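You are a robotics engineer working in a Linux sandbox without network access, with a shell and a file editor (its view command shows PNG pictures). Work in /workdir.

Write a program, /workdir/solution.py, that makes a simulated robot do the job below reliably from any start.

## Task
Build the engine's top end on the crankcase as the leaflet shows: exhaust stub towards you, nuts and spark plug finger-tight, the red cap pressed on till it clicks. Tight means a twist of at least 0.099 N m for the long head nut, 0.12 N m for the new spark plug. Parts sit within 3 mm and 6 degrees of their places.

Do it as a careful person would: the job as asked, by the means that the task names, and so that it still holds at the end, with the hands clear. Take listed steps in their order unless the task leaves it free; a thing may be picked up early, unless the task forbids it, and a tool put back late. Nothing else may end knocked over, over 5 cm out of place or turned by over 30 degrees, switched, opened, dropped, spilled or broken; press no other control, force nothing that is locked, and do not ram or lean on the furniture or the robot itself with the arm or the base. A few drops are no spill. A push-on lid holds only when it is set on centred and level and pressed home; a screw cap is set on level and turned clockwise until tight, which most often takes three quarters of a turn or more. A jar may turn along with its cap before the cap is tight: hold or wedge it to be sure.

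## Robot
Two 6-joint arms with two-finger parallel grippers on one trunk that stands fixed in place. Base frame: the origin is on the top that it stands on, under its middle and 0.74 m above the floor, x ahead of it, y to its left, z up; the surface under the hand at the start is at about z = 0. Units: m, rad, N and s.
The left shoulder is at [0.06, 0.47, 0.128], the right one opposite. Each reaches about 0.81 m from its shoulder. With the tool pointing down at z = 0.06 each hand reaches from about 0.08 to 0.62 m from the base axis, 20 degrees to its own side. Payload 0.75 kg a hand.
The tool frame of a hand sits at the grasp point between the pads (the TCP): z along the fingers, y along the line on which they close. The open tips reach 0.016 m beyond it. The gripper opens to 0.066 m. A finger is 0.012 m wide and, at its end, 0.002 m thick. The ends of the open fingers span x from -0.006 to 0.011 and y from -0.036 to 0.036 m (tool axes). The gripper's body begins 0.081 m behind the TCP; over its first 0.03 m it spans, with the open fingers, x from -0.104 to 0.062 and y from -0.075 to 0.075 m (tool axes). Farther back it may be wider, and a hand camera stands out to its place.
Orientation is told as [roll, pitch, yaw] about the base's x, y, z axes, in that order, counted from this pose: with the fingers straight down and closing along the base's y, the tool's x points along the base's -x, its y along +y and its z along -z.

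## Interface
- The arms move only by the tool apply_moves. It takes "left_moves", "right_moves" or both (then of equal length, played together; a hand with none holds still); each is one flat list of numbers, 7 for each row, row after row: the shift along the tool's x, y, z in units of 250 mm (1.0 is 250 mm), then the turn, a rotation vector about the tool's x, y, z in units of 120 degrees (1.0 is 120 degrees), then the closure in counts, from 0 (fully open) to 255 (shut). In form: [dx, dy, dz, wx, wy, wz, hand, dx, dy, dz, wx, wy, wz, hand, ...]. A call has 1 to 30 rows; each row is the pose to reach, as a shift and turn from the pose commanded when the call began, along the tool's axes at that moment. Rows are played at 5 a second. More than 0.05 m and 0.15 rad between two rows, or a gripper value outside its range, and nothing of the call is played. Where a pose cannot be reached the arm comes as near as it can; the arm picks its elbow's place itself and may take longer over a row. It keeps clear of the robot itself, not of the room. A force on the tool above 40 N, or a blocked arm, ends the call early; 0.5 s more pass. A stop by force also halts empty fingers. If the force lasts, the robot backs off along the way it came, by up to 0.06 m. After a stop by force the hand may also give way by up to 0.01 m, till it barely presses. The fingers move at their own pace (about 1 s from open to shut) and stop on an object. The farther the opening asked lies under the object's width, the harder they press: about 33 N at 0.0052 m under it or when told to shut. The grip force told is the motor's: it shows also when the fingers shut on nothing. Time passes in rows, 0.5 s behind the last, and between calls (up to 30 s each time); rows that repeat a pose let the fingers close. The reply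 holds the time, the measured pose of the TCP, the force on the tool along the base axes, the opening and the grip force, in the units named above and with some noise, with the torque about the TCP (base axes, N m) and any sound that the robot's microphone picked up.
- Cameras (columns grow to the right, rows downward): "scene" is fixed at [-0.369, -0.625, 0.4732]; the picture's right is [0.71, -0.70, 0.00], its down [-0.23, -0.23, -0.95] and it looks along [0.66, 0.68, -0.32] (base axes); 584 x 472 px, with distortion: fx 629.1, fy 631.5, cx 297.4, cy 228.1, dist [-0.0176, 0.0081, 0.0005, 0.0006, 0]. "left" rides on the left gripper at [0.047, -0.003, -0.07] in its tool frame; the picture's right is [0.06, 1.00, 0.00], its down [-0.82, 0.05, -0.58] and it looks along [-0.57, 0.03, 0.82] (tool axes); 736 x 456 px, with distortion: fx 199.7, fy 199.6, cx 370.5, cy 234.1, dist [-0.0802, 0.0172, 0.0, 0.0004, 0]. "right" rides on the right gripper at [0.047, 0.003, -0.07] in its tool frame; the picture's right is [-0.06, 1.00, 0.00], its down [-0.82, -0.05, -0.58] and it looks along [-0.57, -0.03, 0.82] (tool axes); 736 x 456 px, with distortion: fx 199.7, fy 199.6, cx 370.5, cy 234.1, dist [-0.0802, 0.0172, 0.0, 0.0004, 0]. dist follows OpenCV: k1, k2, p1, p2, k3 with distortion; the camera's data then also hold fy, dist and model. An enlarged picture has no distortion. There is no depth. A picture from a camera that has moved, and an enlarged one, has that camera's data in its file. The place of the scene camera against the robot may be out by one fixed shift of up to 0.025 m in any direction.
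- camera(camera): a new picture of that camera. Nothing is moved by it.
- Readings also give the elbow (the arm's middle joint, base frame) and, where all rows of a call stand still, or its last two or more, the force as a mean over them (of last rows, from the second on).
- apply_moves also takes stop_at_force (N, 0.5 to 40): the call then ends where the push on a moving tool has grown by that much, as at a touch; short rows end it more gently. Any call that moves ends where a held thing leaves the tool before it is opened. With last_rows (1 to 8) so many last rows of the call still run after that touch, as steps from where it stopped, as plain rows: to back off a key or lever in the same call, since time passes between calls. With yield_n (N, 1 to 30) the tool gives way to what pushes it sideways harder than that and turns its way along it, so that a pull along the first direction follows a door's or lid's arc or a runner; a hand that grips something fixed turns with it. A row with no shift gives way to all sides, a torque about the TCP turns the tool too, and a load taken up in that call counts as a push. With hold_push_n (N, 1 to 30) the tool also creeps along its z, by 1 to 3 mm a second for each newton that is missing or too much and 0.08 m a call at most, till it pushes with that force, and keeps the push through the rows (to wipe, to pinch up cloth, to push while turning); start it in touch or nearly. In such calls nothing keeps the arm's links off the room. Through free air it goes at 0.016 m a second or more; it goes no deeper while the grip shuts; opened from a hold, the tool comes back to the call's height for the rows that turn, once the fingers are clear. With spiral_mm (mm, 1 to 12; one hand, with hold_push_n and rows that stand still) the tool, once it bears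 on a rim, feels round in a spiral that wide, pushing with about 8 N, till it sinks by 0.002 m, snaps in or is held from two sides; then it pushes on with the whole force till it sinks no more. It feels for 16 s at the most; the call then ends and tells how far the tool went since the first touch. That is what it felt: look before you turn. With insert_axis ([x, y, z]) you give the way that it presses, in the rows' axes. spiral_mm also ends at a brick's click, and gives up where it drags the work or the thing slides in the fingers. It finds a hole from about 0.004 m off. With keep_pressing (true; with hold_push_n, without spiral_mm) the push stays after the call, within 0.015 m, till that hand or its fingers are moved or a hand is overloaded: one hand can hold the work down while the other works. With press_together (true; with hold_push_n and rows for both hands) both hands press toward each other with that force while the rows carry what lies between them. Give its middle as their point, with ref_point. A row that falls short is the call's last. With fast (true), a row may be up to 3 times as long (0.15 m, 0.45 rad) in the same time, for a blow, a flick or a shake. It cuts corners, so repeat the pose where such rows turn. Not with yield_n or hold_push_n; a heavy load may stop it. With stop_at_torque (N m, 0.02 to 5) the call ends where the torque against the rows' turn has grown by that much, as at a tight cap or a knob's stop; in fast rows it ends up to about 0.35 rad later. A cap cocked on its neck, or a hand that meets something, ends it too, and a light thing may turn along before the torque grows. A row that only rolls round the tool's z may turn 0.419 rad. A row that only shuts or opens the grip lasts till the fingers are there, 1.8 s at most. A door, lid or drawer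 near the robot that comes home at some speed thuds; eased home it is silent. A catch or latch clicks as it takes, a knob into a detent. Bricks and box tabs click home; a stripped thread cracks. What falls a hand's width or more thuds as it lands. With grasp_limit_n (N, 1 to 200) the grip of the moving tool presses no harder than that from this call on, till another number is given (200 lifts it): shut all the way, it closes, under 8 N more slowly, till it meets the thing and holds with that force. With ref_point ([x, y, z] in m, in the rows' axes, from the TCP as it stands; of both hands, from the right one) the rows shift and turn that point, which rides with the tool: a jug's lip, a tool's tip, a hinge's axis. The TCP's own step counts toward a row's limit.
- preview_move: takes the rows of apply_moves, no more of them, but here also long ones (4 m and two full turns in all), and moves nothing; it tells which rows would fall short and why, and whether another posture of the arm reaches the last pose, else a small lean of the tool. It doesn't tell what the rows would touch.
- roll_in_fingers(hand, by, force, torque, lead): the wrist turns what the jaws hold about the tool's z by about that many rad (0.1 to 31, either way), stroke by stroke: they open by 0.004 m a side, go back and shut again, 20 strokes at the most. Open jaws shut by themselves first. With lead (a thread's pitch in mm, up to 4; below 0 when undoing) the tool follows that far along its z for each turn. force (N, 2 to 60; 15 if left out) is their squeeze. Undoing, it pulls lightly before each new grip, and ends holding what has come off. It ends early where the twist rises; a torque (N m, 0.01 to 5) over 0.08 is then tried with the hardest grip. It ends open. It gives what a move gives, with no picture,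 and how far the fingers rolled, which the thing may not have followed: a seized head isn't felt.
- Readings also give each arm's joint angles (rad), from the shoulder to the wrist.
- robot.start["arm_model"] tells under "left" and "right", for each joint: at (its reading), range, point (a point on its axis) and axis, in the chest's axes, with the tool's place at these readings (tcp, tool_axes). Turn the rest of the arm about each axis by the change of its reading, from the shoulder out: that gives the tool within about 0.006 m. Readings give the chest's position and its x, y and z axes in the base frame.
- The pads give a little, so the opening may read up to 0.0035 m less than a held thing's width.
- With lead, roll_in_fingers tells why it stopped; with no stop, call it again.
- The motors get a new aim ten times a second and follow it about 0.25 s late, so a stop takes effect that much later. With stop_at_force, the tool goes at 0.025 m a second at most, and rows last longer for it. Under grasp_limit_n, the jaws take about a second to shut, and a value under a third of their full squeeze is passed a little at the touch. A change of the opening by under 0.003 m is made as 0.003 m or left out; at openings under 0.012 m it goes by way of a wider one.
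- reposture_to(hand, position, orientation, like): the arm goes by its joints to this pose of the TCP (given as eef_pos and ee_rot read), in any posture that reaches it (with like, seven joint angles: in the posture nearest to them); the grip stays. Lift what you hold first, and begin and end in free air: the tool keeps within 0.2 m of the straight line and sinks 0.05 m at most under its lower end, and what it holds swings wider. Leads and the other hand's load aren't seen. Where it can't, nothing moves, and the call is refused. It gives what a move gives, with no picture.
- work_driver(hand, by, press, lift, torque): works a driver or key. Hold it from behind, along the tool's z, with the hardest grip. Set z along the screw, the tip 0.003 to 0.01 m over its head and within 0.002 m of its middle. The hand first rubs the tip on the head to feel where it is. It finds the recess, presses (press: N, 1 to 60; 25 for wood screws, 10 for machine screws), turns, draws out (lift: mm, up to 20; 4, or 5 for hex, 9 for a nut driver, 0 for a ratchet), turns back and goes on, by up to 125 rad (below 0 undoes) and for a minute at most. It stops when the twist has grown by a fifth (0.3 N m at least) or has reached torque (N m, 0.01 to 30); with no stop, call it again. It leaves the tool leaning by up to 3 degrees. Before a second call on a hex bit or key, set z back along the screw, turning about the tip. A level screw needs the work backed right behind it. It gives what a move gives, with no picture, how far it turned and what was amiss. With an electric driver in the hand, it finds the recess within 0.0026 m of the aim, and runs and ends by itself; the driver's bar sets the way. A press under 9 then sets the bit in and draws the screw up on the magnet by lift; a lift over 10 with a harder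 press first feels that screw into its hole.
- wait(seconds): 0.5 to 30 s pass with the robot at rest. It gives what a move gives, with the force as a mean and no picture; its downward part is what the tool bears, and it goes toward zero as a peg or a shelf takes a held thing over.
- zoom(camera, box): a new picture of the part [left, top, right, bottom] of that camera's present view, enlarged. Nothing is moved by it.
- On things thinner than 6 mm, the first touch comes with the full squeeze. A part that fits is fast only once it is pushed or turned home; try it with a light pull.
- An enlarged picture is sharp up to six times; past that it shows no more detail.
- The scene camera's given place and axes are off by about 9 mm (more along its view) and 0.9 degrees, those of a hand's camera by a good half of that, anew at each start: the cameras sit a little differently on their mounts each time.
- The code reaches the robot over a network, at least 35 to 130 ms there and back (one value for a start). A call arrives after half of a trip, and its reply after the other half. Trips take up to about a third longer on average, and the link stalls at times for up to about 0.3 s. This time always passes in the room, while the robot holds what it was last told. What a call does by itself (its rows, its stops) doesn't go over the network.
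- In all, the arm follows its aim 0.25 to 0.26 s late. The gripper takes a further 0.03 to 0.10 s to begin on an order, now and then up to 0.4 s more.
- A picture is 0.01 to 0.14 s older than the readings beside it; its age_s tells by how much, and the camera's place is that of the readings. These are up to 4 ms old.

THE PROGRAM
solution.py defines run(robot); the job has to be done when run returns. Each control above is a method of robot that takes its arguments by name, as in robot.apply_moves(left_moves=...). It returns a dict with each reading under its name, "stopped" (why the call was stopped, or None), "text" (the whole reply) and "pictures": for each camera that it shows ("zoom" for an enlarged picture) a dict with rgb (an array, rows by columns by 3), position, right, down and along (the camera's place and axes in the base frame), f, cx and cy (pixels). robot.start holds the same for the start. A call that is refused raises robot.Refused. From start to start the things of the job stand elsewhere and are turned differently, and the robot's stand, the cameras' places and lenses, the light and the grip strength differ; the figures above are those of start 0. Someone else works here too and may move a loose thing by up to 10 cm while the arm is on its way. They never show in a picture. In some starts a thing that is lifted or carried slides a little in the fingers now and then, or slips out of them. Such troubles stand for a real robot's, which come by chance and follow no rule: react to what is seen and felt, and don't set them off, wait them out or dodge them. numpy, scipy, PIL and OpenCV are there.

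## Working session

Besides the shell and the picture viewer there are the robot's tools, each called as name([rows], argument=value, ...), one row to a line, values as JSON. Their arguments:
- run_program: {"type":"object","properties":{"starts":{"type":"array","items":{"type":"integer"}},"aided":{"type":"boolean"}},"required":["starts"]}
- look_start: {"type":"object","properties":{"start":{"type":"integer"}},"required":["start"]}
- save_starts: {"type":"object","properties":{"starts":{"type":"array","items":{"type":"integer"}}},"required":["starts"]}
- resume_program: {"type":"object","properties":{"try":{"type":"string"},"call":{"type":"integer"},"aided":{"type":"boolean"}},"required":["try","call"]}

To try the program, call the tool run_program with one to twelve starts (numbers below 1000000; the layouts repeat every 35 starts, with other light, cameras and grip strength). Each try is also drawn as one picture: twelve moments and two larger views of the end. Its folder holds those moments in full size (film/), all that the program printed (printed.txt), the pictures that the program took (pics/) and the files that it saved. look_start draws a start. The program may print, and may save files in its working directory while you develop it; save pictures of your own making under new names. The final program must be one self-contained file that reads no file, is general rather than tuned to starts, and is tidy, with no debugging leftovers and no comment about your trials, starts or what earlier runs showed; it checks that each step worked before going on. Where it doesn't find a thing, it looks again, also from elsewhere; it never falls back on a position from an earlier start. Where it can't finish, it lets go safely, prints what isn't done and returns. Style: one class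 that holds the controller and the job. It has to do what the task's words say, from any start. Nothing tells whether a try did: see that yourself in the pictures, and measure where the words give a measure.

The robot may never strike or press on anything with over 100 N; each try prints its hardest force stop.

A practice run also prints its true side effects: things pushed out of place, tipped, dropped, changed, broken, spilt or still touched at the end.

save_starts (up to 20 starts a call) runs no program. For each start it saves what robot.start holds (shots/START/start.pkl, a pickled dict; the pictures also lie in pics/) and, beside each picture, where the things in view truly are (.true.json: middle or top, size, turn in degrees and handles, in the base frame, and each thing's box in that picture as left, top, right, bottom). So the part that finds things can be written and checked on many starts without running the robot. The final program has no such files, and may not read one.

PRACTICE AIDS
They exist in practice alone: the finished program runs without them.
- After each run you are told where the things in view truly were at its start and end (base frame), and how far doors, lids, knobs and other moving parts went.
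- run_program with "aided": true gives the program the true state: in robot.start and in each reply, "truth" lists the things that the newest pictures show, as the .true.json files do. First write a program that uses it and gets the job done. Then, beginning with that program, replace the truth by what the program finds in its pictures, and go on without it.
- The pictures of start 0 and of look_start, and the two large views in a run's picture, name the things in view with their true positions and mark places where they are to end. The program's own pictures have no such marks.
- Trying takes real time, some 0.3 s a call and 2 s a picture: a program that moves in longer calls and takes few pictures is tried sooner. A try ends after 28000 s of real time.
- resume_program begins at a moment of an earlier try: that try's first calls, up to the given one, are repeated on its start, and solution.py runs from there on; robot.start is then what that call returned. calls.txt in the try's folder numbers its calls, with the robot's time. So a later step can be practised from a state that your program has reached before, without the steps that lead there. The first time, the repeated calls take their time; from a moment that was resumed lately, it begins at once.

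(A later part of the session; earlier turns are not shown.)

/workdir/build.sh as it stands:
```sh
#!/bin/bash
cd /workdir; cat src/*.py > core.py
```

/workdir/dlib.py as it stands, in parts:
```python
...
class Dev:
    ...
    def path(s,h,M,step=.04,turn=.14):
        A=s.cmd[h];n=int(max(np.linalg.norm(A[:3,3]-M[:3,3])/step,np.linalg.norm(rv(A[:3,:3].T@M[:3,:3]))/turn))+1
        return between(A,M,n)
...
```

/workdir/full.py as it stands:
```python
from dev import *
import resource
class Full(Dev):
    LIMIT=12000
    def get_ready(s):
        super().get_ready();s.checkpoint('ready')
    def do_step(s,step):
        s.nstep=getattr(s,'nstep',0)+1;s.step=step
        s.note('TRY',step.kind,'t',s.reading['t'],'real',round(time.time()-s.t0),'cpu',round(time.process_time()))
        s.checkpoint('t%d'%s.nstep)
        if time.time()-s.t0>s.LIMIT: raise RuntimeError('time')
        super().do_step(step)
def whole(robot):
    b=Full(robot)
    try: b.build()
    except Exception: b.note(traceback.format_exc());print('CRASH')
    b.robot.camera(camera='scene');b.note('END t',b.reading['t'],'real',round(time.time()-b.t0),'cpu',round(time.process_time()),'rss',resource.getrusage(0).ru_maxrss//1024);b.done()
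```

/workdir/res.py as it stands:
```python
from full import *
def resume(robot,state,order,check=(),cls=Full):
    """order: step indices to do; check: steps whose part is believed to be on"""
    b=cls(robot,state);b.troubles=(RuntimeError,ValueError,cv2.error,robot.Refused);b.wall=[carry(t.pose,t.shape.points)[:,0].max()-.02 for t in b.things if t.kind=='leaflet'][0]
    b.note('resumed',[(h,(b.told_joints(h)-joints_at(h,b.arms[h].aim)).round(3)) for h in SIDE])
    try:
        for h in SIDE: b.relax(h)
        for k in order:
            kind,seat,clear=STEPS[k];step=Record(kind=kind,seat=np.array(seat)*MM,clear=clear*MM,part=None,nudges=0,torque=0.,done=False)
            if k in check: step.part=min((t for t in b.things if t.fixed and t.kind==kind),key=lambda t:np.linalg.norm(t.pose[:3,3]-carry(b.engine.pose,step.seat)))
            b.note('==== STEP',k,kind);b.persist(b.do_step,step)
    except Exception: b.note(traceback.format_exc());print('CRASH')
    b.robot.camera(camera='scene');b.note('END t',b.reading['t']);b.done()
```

```bash
cd /workdir && cat src/g_move.py && cat dev.py
```

```text
    # ---- keeping clear of things ----

    def reach(self, hand, pose):
        """The joint readings for a pose, or None where the arm cannot take it."""
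        q = self.joints_for(hand, pose)
        return q if (q > JOINT_LOW).all() and (q < JOINT_HIGH).all() else None

    def reach_leaning(self, hand, pose, most=0.7, elbow=0.0):
        """The joint readings for a pose, with the tool leaning towards the shoulder till the elbow is bent that far."""
        axis = unit(np.cross(UP, shoulder_of(hand) - pose[:3, 3]))
        for angle in np.arange(0, most, 0.012):
            q = self.reach(hand, frame(pose[:3, 3], turn(axis * angle) @ pose[:3, :3]))
            if q is not None and q[2] >= elbow:
                return q
        return None

    def within_reach(self, hand, pose, point):
        """The pose, leaned a little about a point of its frame where the arm would else be all but straight."""
        pivot = carry(pose, point)
        axis = unit(np.cross(UP, shoulder_of(hand) - pivot))
        for angle in np.arange(0, 0.056, 0.005):
            leaned = frame(pivot, turn(axis * angle)) @ frame(-pivot) @ pose
            if self.joints_for(hand, leaned)[2] > JOINT_LOW[2] + 0.1:
                break
        return leaned

    def gaps(self, hand, q, opening, load=None, skip=(), floor=0.0):
        """How near the arm and its load (a thing in the tool's frame) come to a floor, the wall and each thing close by."""
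        tool = self.true_tool(hand, q)
        _, elbow, wrist = linkage(hand, q + self.arms[hand].errors[:6])
        finger = FINGER_BALLS + [0, opening / 2, 0, 0]
        balls = np.r_[finger, finger * [1, -1, 1, 1], BODY_BALLS]
        if load is not None:
            balls = np.r_[balls, np.pad(carry(load.pose, load.shape.points), ((0, 0), (0, 1)))]
        points = np.r_[carry(tool, balls[:, :3]), np.linspace(wrist, elbow, 7)]
        radii = np.r_[balls[:, 3], np.full(7, 0.045)]
        gaps = [(points[:, 2] - radii).min() - floor, self.wall - (points[:, 0] + radii).max()]
        for item in self.things:
            if not any(item is other for other in skip):
                near = np.linalg.norm(points - middle_of(item), axis=1) - radii < item.shape.radius + 0.03
                if near.any():
                    gaps.append((distance_to(item, points[near]) - radii[near]).min())
        return np.array(gaps)

    def opening(self, hand):
        return self.reading[hand + "_opening"]

    def room_at(self, hand, q, opening, load):
        """How far an arm and its load stay from everything, and above the height for travelling."""
        return self.gaps(hand, q, opening, load, floor=TRAVEL_FLOOR).min()

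    def way_up(self, hand, pose, opening, load):
        """Joint readings from a pose straight up, each with the room there, as far as free air or the arm's reach."""
        elbow = 0.0
        for rise in np.arange(0, 0.25, 8 * MM):
            q = self.reach_leaning(hand, shifted(pose, rise * UP), elbow=elbow * (rise > 0.01))
            if q is None:
                return
            room, elbow = self.room_at(hand, q, opening, load), min(EASY_ELBOW, q[2] - 0.01)
            yield q, room
            if room > FREE_AIR:
                return

    def shaft(self, hand, pose, opening, load=None):
        """Joint readings from a pose straight up into free air, or None."""
        way = list(self.way_up(hand, pose, opening, load))
        return [q for q, _ in way] if way and way[-1][1] > FREE_AIR else None

    def squeeze(self, hand, pose, opening, skip):
        """How narrowly an empty hand passes other things on its way straight down to a pose; infinite where it does not."""
        gaps = np.array([self.gaps(hand, q, opening, skip=skip).min() for q in self.shaft(hand, pose, opening) or []])
        if not len(gaps) or gaps.min() < np.clip(gaps[0] - 0.3 * MM, -BRUSH, 0):
            return np.inf
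        return 12 * np.exp(-gaps[3:] / (3 * MM)).max(initial=0)

    def free_air_over(self, hand, pose, least=FREE_AIR / 2):
        """Joint readings from a pose straight up into free air or, failing that, to the roomiest place on the way."""
        way = list(self.way_up(hand, pose, self.opening(hand), self.arms[hand].grip))
        rooms = [room for _, room in way]
        if not way or max(rooms) < least:
            raise RuntimeError(f"the {hand} arm has no way up from a place")
        return [q for q, _ in way[:np.argmax(rooms) + 1]]

    def route(self, hand, start, goal):
        """Corners of a way between two joint readings that keeps clear of everything."""
        def gap(q):
            return self.room_at(hand, q, self.opening(hand), self.arms[hand].grip)

        room = min(TRAVEL_GAP, gap(start) - 2 * MM, gap(goal) - 2 * MM)

        def clear(a, b, ample):
            count = int(np.abs(b - a) @ [0.6, 0.6, 0.45, 0.25, 0.25, 0.12] / 0.012) + 2
            shares = np.linspace(0, 1, count)[np.argsort(np.arange(count) * 0.618 % 1)]
            return all(gap(a + (b - a) * share) >= min(ample, room + 0.1 * ample * count * min(share, 1 - share))
                       for share in shares)

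        def ways_up(q):
            higher = [self.reach_leaning(hand, shifted(self.true_tool(hand, q), rise * UP), elbow=EASY_ELBOW)
                      for rise in (0.04, 0.1, 0.16)]
            higher = [above for above in higher if above is not None] + [np.array([q[0], -0.35, 1.75, 0, 1.6, q[5]])]
            return [higher[:count] for count in range(len(higher) + 1)] + [higher[-1:]]

        ups, downs = ways_up(start), ways_up(goal)
        ways = [[*ups[a], *downs[b][::-1]] for a, b in sorted(np.ndindex(len(ups), len(downs)), key=sum)]
        detours = np.clip((start + goal) / 2 + self.dice.normal(0, [0.3, 0.25, 0.3, 0.3, 0.3, 1.2], (150, 6)),
                          JOINT_LOW + 0.1, JOINT_HIGH - 0.1)
        ends = np.array([tool_at(hand, q)[:3, 3] for q in (start, goal)])
        detours = sorted(detours, key=lambda via: np.linalg.norm(ends - tool_at(hand, via)[:3, 3], axis=1).sum())[:110]
        detours = [[*ups[k % 2], via, *downs[k % 2][::-1]] for k, via in enumerate(detours)]
        for ample, choice in ((2, ways), (1, ways), (1, detours), (0.5, ways), (0.5, detours)):
            for way in choice:
                if all(clear(*leg, ample * TRAVEL_GAP) for leg in zip([start, *way], [*way, goal])):
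                    return [*way, goal]
        raise RuntimeError(f"no clear way for the {hand} arm")

    # ---- moving precisely with joints that stick ----

    def aim_for(self, hand, q, heading):
        """Where joints that move by their heading's sign have to be aimed for friction to leave them at q."""
        outreach = np.linalg.norm((linkage(hand, q)[2] - shoulder_of(hand))[:2])
        band = JOINT_BAND + JOINT_BAND_BY_OUTREACH * outreach + self.arms[hand].lag
        return q + band.mean(0) + heading * (band[1] - band[0]) / 2

    def learn_lag(self, hand, goal, heading):
        miss = goal - self.told_joints(hand)
        arm = self.arms[hand]
        arm.lag = np.clip(arm.lag + miss * np.abs(heading) * (0.4 + 0.2 * np.array([-heading, heading])), -0.016, 0.016)

    def follow(self, hand, path, pace=1.0):
        """Takes the joints through a path of readings; tells why they were stopped, or None."""
        last, heading = self.told_joints(hand), np.zeros(6)
        aims = []
        for q in path:
            moves = np.abs(q - last) > 1.5 * MM
            heading, last = np.where(moves, np.sign(q - last), heading), np.where(moves, q, last)
            aims.append(self.aim_for(hand, q, heading))
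        return self.play(hand, self.rows_along(hand, aims, pace))

    def move(self, hand, path):
        """Follows a path to its end. Friction in a stretched arm can read as a push: such an arm goes on, the shoulder first."""
        for _ in range(5):
            corners = np.array([self.told_joints(hand), *path])
            stopped = self.follow(hand, path)
            if not stopped:
                return
            self.relax(hand)
            self.check_hold(hand)
            if self.told_joints(hand)[2] > EASY_ELBOW + 0.1:
                break
            away = np.linalg.norm(corners - self.told_joints(hand), axis=1)
            path = path[np.argmin(away[:-1] + away[1:] - np.linalg.norm(np.diff(corners, axis=0), axis=1)):]
            self.step_joints(hand, np.clip(path[0] - self.told_joints(hand), -0.05, 0) * np.eye(6)[1], False)
        raise RuntimeError(f"the {hand} arm was stopped on its way")

    def travel(self, hand, goal):
        """Takes an arm through free air, with the other one out of its way."""
        self.park(OTHER[hand])
        self.move(hand, self.route(hand, self.told_joints(hand), goal))

    def park(self, hand):
        if np.linalg.norm(self.tool(hand)[:3, 3] - self.park_pose(hand)[:3, 3]) > 0.05:
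            self.move(hand, self.route(hand, self.told_joints(hand), self.reach(hand, self.park_pose(hand))))

    def rise(self, hand):
        within = np.clip(self.told_joints(hand), JOINT_LOW + 0.02, JOINT_HIGH - 0.02)
        self.move(hand, self.free_air_over(hand, self.true_tool(hand, within), -np.inf))

    def descend(self, hand, pose):
        """Travels to the free air over a pose and comes straight down to it."""
        path = self.free_air_over(hand, pose)
        self.travel(hand, path[-1])
        if len(path) > 1:
            self.move(hand, path[-2::-1])

    def correction(self, hand, pose, point, tolerance):
        """What is amiss with the tool's pose, in tolerances, and the joints' change that mends it with the fewest big joints."""
        q, at = self.told_joints(hand), frame(point)
        now = self.tool(hand) @ at
        miss = step_between(now, pose @ at) / tolerance
        slopes = np.array([step_between(now, self.true_tool(hand, q + d) @ at) / tolerance for d in 1e-4 * np.eye(6)]).T / 1e-4
        for joints in ([3, 4, 5], [0, 3, 4, 5], [0, 2, 3, 4, 5], [0, 1, 2, 3, 4, 5]):
            change = np.zeros(6)
            part = slopes[:, joints]
            change[joints] = np.linalg.solve(part.T @ part + 400 * np.eye(len(joints)), part.T @ miss)
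            if np.linalg.norm(slopes @ change - miss) < 0.8:
                break
        return miss, np.clip(q + change, JOINT_LOW, JOINT_HIGH) - q

    def step_joints(self, hand, change, learn=True):
        heading = np.sign(change) * (np.abs(change) > 1.0 * MM)
        goal = self.told_joints(hand) + change
        self.anchor(hand, self.aim_for(hand, goal, heading))
        if learn:
            self.learn_lag(hand, goal, heading)

    def relax(self, hand):
        """Aims the joints where they stand, so that the tool presses no more."""
        self.step_joints(hand, np.zeros(6))

    def settle(self, hand, pose, point=(0, 0, 0), sideways=0.5 * MM, upwards=1.0 * MM, tilt=0.012, tries=8):
        """Brings the tool to a pose, minding most where a point of its frame lies; tells what is amiss, in tolerances."""
        tolerance = np.array([sideways, sideways, upwards, tilt, tilt, tilt])
        for attempt in range(tries + 1):
            miss, change = self.correction(hand, pose, point, tolerance)
            if np.linalg.norm(miss) < 1.2 + 0.08 * attempt or attempt == tries:
                self.note("  settled", attempt, (miss * tolerance * 1e3).round(1))
                return np.linalg.norm(miss)
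            if np.abs(change).max() > 0.08:
                self.glide(hand, pose)
            else:
                self.step_joints(hand, change)

    def line_to(self, hand, pose):
        """Joint readings that take the tool straight to a pose."""
        now = self.tool(hand)
        step = step_between(now, pose)
        count = int(np.linalg.norm(step[:3]) / (6 * MM)) + 1
        path = [self.reach_leaning(hand, nudged(now, step * (k + 1) / count)) for k in range(count)]
        if any(q is None for q in path):
            raise RuntimeError(f"a place is out of the {hand} arm's reach")
        return path

    def glide(self, hand, pose):
        self.move(hand, self.line_to(hand, pose))

    def press(self, hand, pose, point, force):
        """Moves the tool to a pose and bears down there with a point of its frame; tells how far above the pose that stays."""
        path = self.line_to(hand, pose)
        heights = [carry(self.true_tool(hand, path[-1] + d), point)[2] for d in 1e-4 * np.eye(7, 6)]
        give = force * (heights[-1] - np.array(heights[:6])) / 1e-4 / JOINT_STIFFNESS
        shares = [*np.linspace(0, 1, 2 + int(force / 5))[1:], 1]
        self.follow(hand, path + [path[-1] + give * share for share in shares])
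        miss = carry(self.tool(hand), point) - carry(pose, point)
        self.note("  pressed", force, (miss * 1e3).round(1), self.reading[hand + "_ft_force"], self.heard)
        return miss[2]

    def set_opening(self, hand, opening):
        arm = self.arms[hand]
        closure = float(np.clip(255 * (1 - opening / FULL_OPENING), 0, 255))
        if closure != arm.closure:
            arm.closure = closure
            self.order(self.robot.apply_moves, **{hand + "_moves": [0.0] * 6 + [closure]})

"""dev harness: logs calls/pictures, saves state for resume"""
import os; os.environ.setdefault('OMP_NUM_THREADS','1'); os.environ.setdefault('OPENBLAS_NUM_THREADS','1')
import pickle,time,copy,glob,traceback,numpy as np,cv2
cv2.setNumThreads(1)
from core import *
np.set_printoptions(precision=4,suppress=True,linewidth=200,legacy='1.25')
class Tap:
    def __init__(s,robot,base=0): s.r=robot;s.start=robot.start;s.Refused=robot.Refused;s.calls=[];s.n=base;s.f=open('calls_full.txt','w')
    def __getattr__(s,name):
        fn=getattr(s.r,name)
        def call(**k):
            s.n+=1;r=fn(**k)
            s.calls.append(dict(name=name,n=s.n,args=k,reply={x:y for x,y in r.items() if x!='pictures'}))
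            extra=[l for l in r['text'].split('\n') if not l.startswith(('left_','right_','chest','t:','left joints','right joints'))]
            if name not in('camera','zoom'): print(s.n,name,{x:y for x,y in k.items() if not x.endswith('_moves')},r.get('t'),extra,file=s.f,flush=True)
            return r
        return call
class Dev(EngineBuilder):
    def __init__(s,robot,state=None):
        s.logf=open('log.txt','w');s.t0=time.time();s.npic=0;s.tag='';os.makedirs('p',exist_ok=True)
        tap=Tap(robot)
        if state:
            d=pickle.load(open(state,'rb'));tap.n=d.pop('n');s.__dict__.update(d);s.robot=tap
            if 't' in robot.start: s.reading=robot.start
            if not hasattr(s,'things'):
                s.things=[thing("mast", frame())] + [thing("arm base", frame(shoulder_of(hand) * [1, 1, 0])) for hand in SIDE]
                for a in s.arms.values(): a.grip=None;a.lag=np.zeros((2,6))
            for t in s.things+[x for a in s.arms.values() for x in (a.held,a.grip) if x is not None]:
                if t.kind in SHAPES: t.shape=SHAPES[t.kind]
            s.resumed=True
        else: super().__init__(tap)
    def note(s,*a): print('[%d p%d]'%(s.robot.n,s.npic),*a,file=s.logf,flush=True)
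    def picture(s,hand,box=None):
        p=super().picture(hand,box);s.npic+=1;p.id=s.npic;p.tag=s.tag;p.call=s.robot.n;p.tool=s.tool(hand);p.toldtool=s.told_pose(hand)
        m=copy.copy(p);m.rgb=None;pickle.dump(m,open('p/%04d.pkl'%s.npic,'wb'));return p
    def show(s,p,items):
        os.makedirs('o',exist_ok=True);cv2.imwrite('o/%04d.jpg'%p.id,label(overlay(s,p,items,[o for o in s.near(items[0],p) if not(o.fixed and items[0].kind=='studs')]),'%d %s'%(p.id,items[0].kind))[...,::-1])
    def checkpoint(s,name):
        d={k:v for k,v in s.__dict__.items() if k not in('robot','logf','t0','npic','tag')};d['n']=s.robot.n
        d['reading']={k:v for k,v in s.reading.items() if k!='pictures'}
        pickle.dump(d,open('state_%s.pkl'%name,'wb'));s.note('CHECKPOINT',name,'call',s.robot.n)
    def done(s): pickle.dump(s.robot.calls,open('calls.pkl','wb'));s.note('done')
def pics(run,ids=None):
    """logged pictures of a run, by id"""
    F=sorted([f for f in glob.glob(f'/workdir/runs/{run}/pics/*.png')],key=lambda f:int(f.split('/')[-1].split('_')[0]))
    M=sorted(glob.glob(f'/workdir/runs/{run}/p/*.pkl'));F=[f for f in F if '/000_' not in f and 'scene' not in f];F=F[max(0,len(F)-len(M)):];out={}
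    for i,(f,m) in enumerate(zip(F,M),1):
        if ids is None or i in ids:
            p=pickle.load(open(m,'rb'));p.rgb=cv2.imread(f)[...,::-1].copy();p.file=f;out[i]=p
    return out
class Off(EngineBuilder):
    """offline object from a checkpoint"""
    def __init__(s,run,name):
        s.__dict__.update(pickle.load(open(f'/workdir/runs/{run}/state_{name}.pkl','rb')))
    def note(s,*a): print(*a)
def grid(ims,cols,out,scale=1):
    h=max(i.shape[0] for i in ims);w=max(i.shape[1] for i in ims);M=np.zeros((h*((len(ims)+cols-1)//cols),w*cols,3),'u1')
    for k,i in enumerate(ims): M[k//cols*h:k//cols*h+i.shape[0],k%cols*w:k%cols*w+i.shape[1]]=i if i.ndim==3 else i[...,None]
    if scale!=1: M=cv2.resize(M,None,fx=scale,fy=scale,interpolation=cv2.INTER_AREA if scale<1 else cv2.INTER_CUBIC)
    cv2.imwrite(out,M[...,::-1])
def label(im,t):
    im=im.copy();cv2.putText(im,str(t),(4,18),0,.6,(0,0,0),3);cv2.putText(im,str(t),(4,18),0,.6,(255,255,0),1);return im
def view_pose(b,hand,eye,target,down=0.0):
    """tool pose with the camera at eye, target along tool z (tilted by down)"""
    eye=np.array(eye,float);z=unit(np.array(target)-eye);best=None;q0=b.told_joints(hand)
    for r in np.radians(np.arange(0,360,10)):
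        x=unit(np.cross([0.01,1,0.02],z));R=np.c_[x,np.cross(z,x),z]@about_z(r)@about_y(down)
        T=frame(eye-R@b.arms[hand].mount[:3,3],R);q=joints_at(hand,T)
        bad=np.linalg.norm(tool_at(hand,q)[:3,3]-T[:3,3])*1000+100*np.maximum(0,np.maximum(q-JOINT_HIGH,JOINT_LOW-q)).sum()
        low=min(carry(T,[[-.104,.04,-.09],[-.104,-.04,-.09],[.062,0,-.09],[0,.075,-.09],[0,-.075,-.09],[0,0,.016]])[:,2])
        c=bad+.05*abs(q[5])+50*max(0,.05-low)
        if best is None or c<best[0]: best=(c,T)
    return best
def ray(p,uv):
    d=np.array([(uv[0]-p.cx)/p.fx,(uv[1]-p.cy)/p.fy,1.])
    if p.dist is not None: d[:2]=cv2.undistortPoints(np.array([[uv]],float),np.array([[p.fx,0,p.cx],[0,p.fy,p.cy],[0,0,1]]),np.array(p.dist,float))[0,0]
    return p.pose[:3,3],unit(p.pose[:3,:3]@d)
def tri(obs):
    A=0;B=0;R=[ray(p,uv) for p,uv in obs]
    for o,d in R: M=np.eye(3)-np.outer(d,d);A=A+M;B=B+M@o
    X=np.linalg.solve(A,B);return X,np.array([1e3*np.linalg.norm(np.cross(X-o,d)) for o,d in R]).round(2)
def rect(p,T,half,ppm=6,step=10):
    """picture warped on the xy plane of T; half in mm (x right, y up), grid every step mm"""
    hx,hy=(half,half) if np.isscalar(half) else half
    x,y=np.meshgrid(np.arange(-hx*ppm,hx*ppm+1)/ppm,np.arange(hy*ppm,-hy*ppm-1,-1)/ppm)
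    im=sample(p.rgb,project(p,carry(T,np.stack([x,y,0*x],-1)*MM)));o=im.copy()
    for v in range(-(hx//step)*step,hx+1,step): cv2.line(o,(int((v+hx)*ppm),0),(int((v+hx)*ppm),9999),(0,255,255) if v else (255,0,255),1);cv2.putText(im,str(v),(int((v+hx)*ppm)+1,10),0,.35,(255,255,0),1)
    for v in range(-(hy//step)*step,hy+1,step): cv2.line(o,(0,int((hy-v)*ppm)),(9999,int((hy-v)*ppm)),(0,255,255) if v else (255,0,255),1);cv2.putText(im,str(v),(0,int((hy-v)*ppm)-1),0,.35,(255,255,0),1)
    return cv2.addWeighted(im,.65,o,.35,0)
def surveyed(run):
    b=Off(run,'calib');S=list(pics(run,range(1,31)).values())
    for p,T in zip(S,pickle.load(open(f'/workdir/runs/{run}/poses.pkl','rb'))):
        p.pose=T;p.fingers=fingers_of(b.true_tool(p.hand,p.joints),.066)
    return b,S
def overlay(b,p,items,others=(),zoom=1,crop=None):
    im=cv2.resize(p.rgb,None,fx=zoom,fy=zoom,interpolation=cv2.INTER_CUBIC);U=[]
    for it in items:
        uv=(project(p,b.visible_edges(it,p,[o for o in others if o is not it],.001)[0])+.5)*zoom-.5;U.append(uv)
        for u in uv: cv2.circle(im,tuple((u*16).round().astype(int)),22,(255,0,255),-1,cv2.LINE_AA,4)
    U=np.concatenate(U)
    if crop and len(U):
        c=(U.min(0)+U.max(0))/2;h=max(np.ptp(U,axis=0).max()*.65,20);k=crop/2/h
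        im=cv2.warpAffine(im,np.array([[k,0,crop/2-k*c[0]],[0,k,crop/2-k*c[1]]]),(crop,crop),flags=cv2.INTER_LINEAR)
    return im

def sheet(run,ids,cols=3,scale=.6,out='/workdir/v/a.png'):
    P=pics(run,ids);ims=[]
    for i in ids:
        f=f'/workdir/runs/{run}/o/%04d.jpg'%i
        if os.path.exists(f): ims.append(cv2.imread(f)[...,::-1])
        elif i in P: ims.append(label(P[i].rgb,i))
    grid(ims,cols,out,scale)
def inspected(s):
    run=f'021_start{s}';b=Off(run,'calib');P=list(pics(run,range(31,60)).values());T,b.arms,b.things=pickle.load(open(f'/workdir/v/adj{s}.pkl','rb'))
    for p,t in zip(P,T): p.pose=t;p.fingers=fingers_of(b.true_tool(p.hand,p.joints),.066)
    for t in b.things: t.shape=SHAPES[t.kind]
    b.engine=b.things[-1];return b,P
import __main__
if not hasattr(__main__,'Refused'):
    class Refused(Exception): pass
    __main__.Refused=Refused
```

```bash
cd /workdir && cat > solution.py <<'EOF'
import sys, os, re
sys.path.insert(0, '/workdir')
from res import resume
def run(robot):
    S=int(re.search(r'start(\d+)',os.getcwd()).group(1))
    resume(robot,'/workdir/runs/036_start%d/state_t10.pkl'%S,(8,9,10,11))
EOF
./build.sh && python strip.py; cat rg.sh lg.sh; ls runs/038_start235 runs/041_start235 | head -40
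```

```text
lines 2378 longest 133 classes ['EngineBuilder']
unknown set()
unknown attrs set()
rg () 
{ 
    awk -F'[][ ]' -v a=$2 -v b=$3 '$2>=a && $2<=b' runs/$1/log.txt | grep -v "colour\|CHECKP\|plan .* None" | sed -E 's/ +/ /g; s/\[ /[/g' | cut -c1-${W:-170}
}
#!/bin/bash
# lg.sh RUN FROMSTEP [TOSTEP] [exclude regex]
awk -v a="$2" -v b="${3:-99}" '/==== STEP/{for(i=1;i<=NF;i++) if($i=="STEP") k=$(i+1)} k!="" && k>=a && k<=b' /workdir/runs/$1/log.txt | grep -vE "found|CHECKPOINT|${4:-settled}" | sed -E 's/ +/ /g; s/\[ /[/g; s/ \]/]/g' | cut -c1-${W:-150}
runs/038_start235:
calls.pkl
calls.txt
calls_full.txt
film
film.png
log.txt
o
p
pics
printed.txt
solution.py

runs/041_start235:
calls.pkl
calls.txt
calls_full.txt
film
film.png
log.txt
o
p
pics
printed.txt
solution.py
state_t11.pkl
state_t12.pkl
```

resume_program(try="039_start238", call=649, aided=true)

```text
start 238: the program ran to its end; ended at 2348 s after 911 calls; force stops 2, the hardest at 52 N; side effects: none; picture: runs/045_start238/film.png
truly, at the start (base frame, m): grey base gasket middle [0.197, 0.337, 0.016], turned -89.0 degrees; copper head gasket middle [0.378, 0.338, 0.016], turned -94.0 degrees; black cylinder barrel middle [0.386, 0.119, 0.035], turned 29.0 degrees; finned cylinder head middle [0.247, 0.202, 0.015], turned 73.0 degrees; hollow dowel middle [0.377, -0.188, 0.016], turned 10.0 degrees; thick washer middle [0.258, -0.112, 0.021], turned -90.0 degrees; hollow dowel middle [0.097, -0.228, 0.007], turned 47.0 degrees; thick washer middle [0.258, -0.156, 0.021], turned -90.0 degrees; hollow dowel middle [0.474, -0.232, 0.007], turned 65.0 degrees; thick washer middle [0.258, -0.2, 0.021], turned -90.0 degrees; thick washer middle [0.258, -0.244, 0.021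], turned -90.0 degrees; long head nut middle [0.159, 0.014, 0.007], turned 175.0 degrees; long head nut middle [0.428, -0.126, 0.007], turned 152.0 degrees; long head nut middle [0.344, 0.016, 0.007], turned 167.0 degrees; long head nut middle [0.358, -0.25, 0.016], turned -46.0 degrees; new spark plug middle [0.382, -0.055, 0.01], turned -56.0 degrees
truly, at the end (base frame, m): black cylinder barrel middle [0.23, 0.02, 0.105], turned -90.0 degrees; finned cylinder head middle [0.245, 0.02, 0.156], turned -90.0 degrees; thick washer middle [0.217, 0.048, 0.161], turned -131.0 degrees; thick washer middle [0.277, 0.037, 0.161], turned -179.0 degrees; long head nut middle [0.083, 0.12, 0.007], turned 29.0 degrees; long head nut middle [0.428, -0.126, 0.007], turned 152.0 degrees; long head nut middle [0.344, 0.016, 0.007], turned 167.0 degrees; long head nut middle [0.351, -0.252, 0.016], turned -46.0 degrees; new spark plug middle [0.382, -0.055, 0.01], turned -56.0 degrees; red plug cap middle [0.224, -0.075, 0.017], turned 143.0 degrees; wooden peg board middle [0.287, -0.179, 0.012], turned -90.0 degrees; new shoe middle [0.309, -0.432, 0.014], turned -90.0 degrees; new shoe middle [0.197, -0.436, 0.014], turned -85.0 degrees; gasket rest middle [0.196, 0.337, 0.008], turned -88.0 degrees; gasket rest middle [0.378, 0.338, 0.008], turned -94.0 degrees; choke plunger middle [0.296, 0.686, 0.027], turned -90.0 degrees
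Trying again: the fingers missed the washer.
Trying again: the fingers missed the washer.
Trying again: no arm gets its fingertips to the washer.
Trying again: the fingers missed the washer.
Trying again: the fingers missed the washer.
Trying again: the right arm was stopped on its way.
Trying again: no arm gets its fingertips to the washer.
Trying again: no arm gets its fingertips to the washer.
Trying again: the fingers missed the washer.
Trying again: the washer is no longer where it was.
Trying again: the right arm was stopped on its way.
CRASH
```

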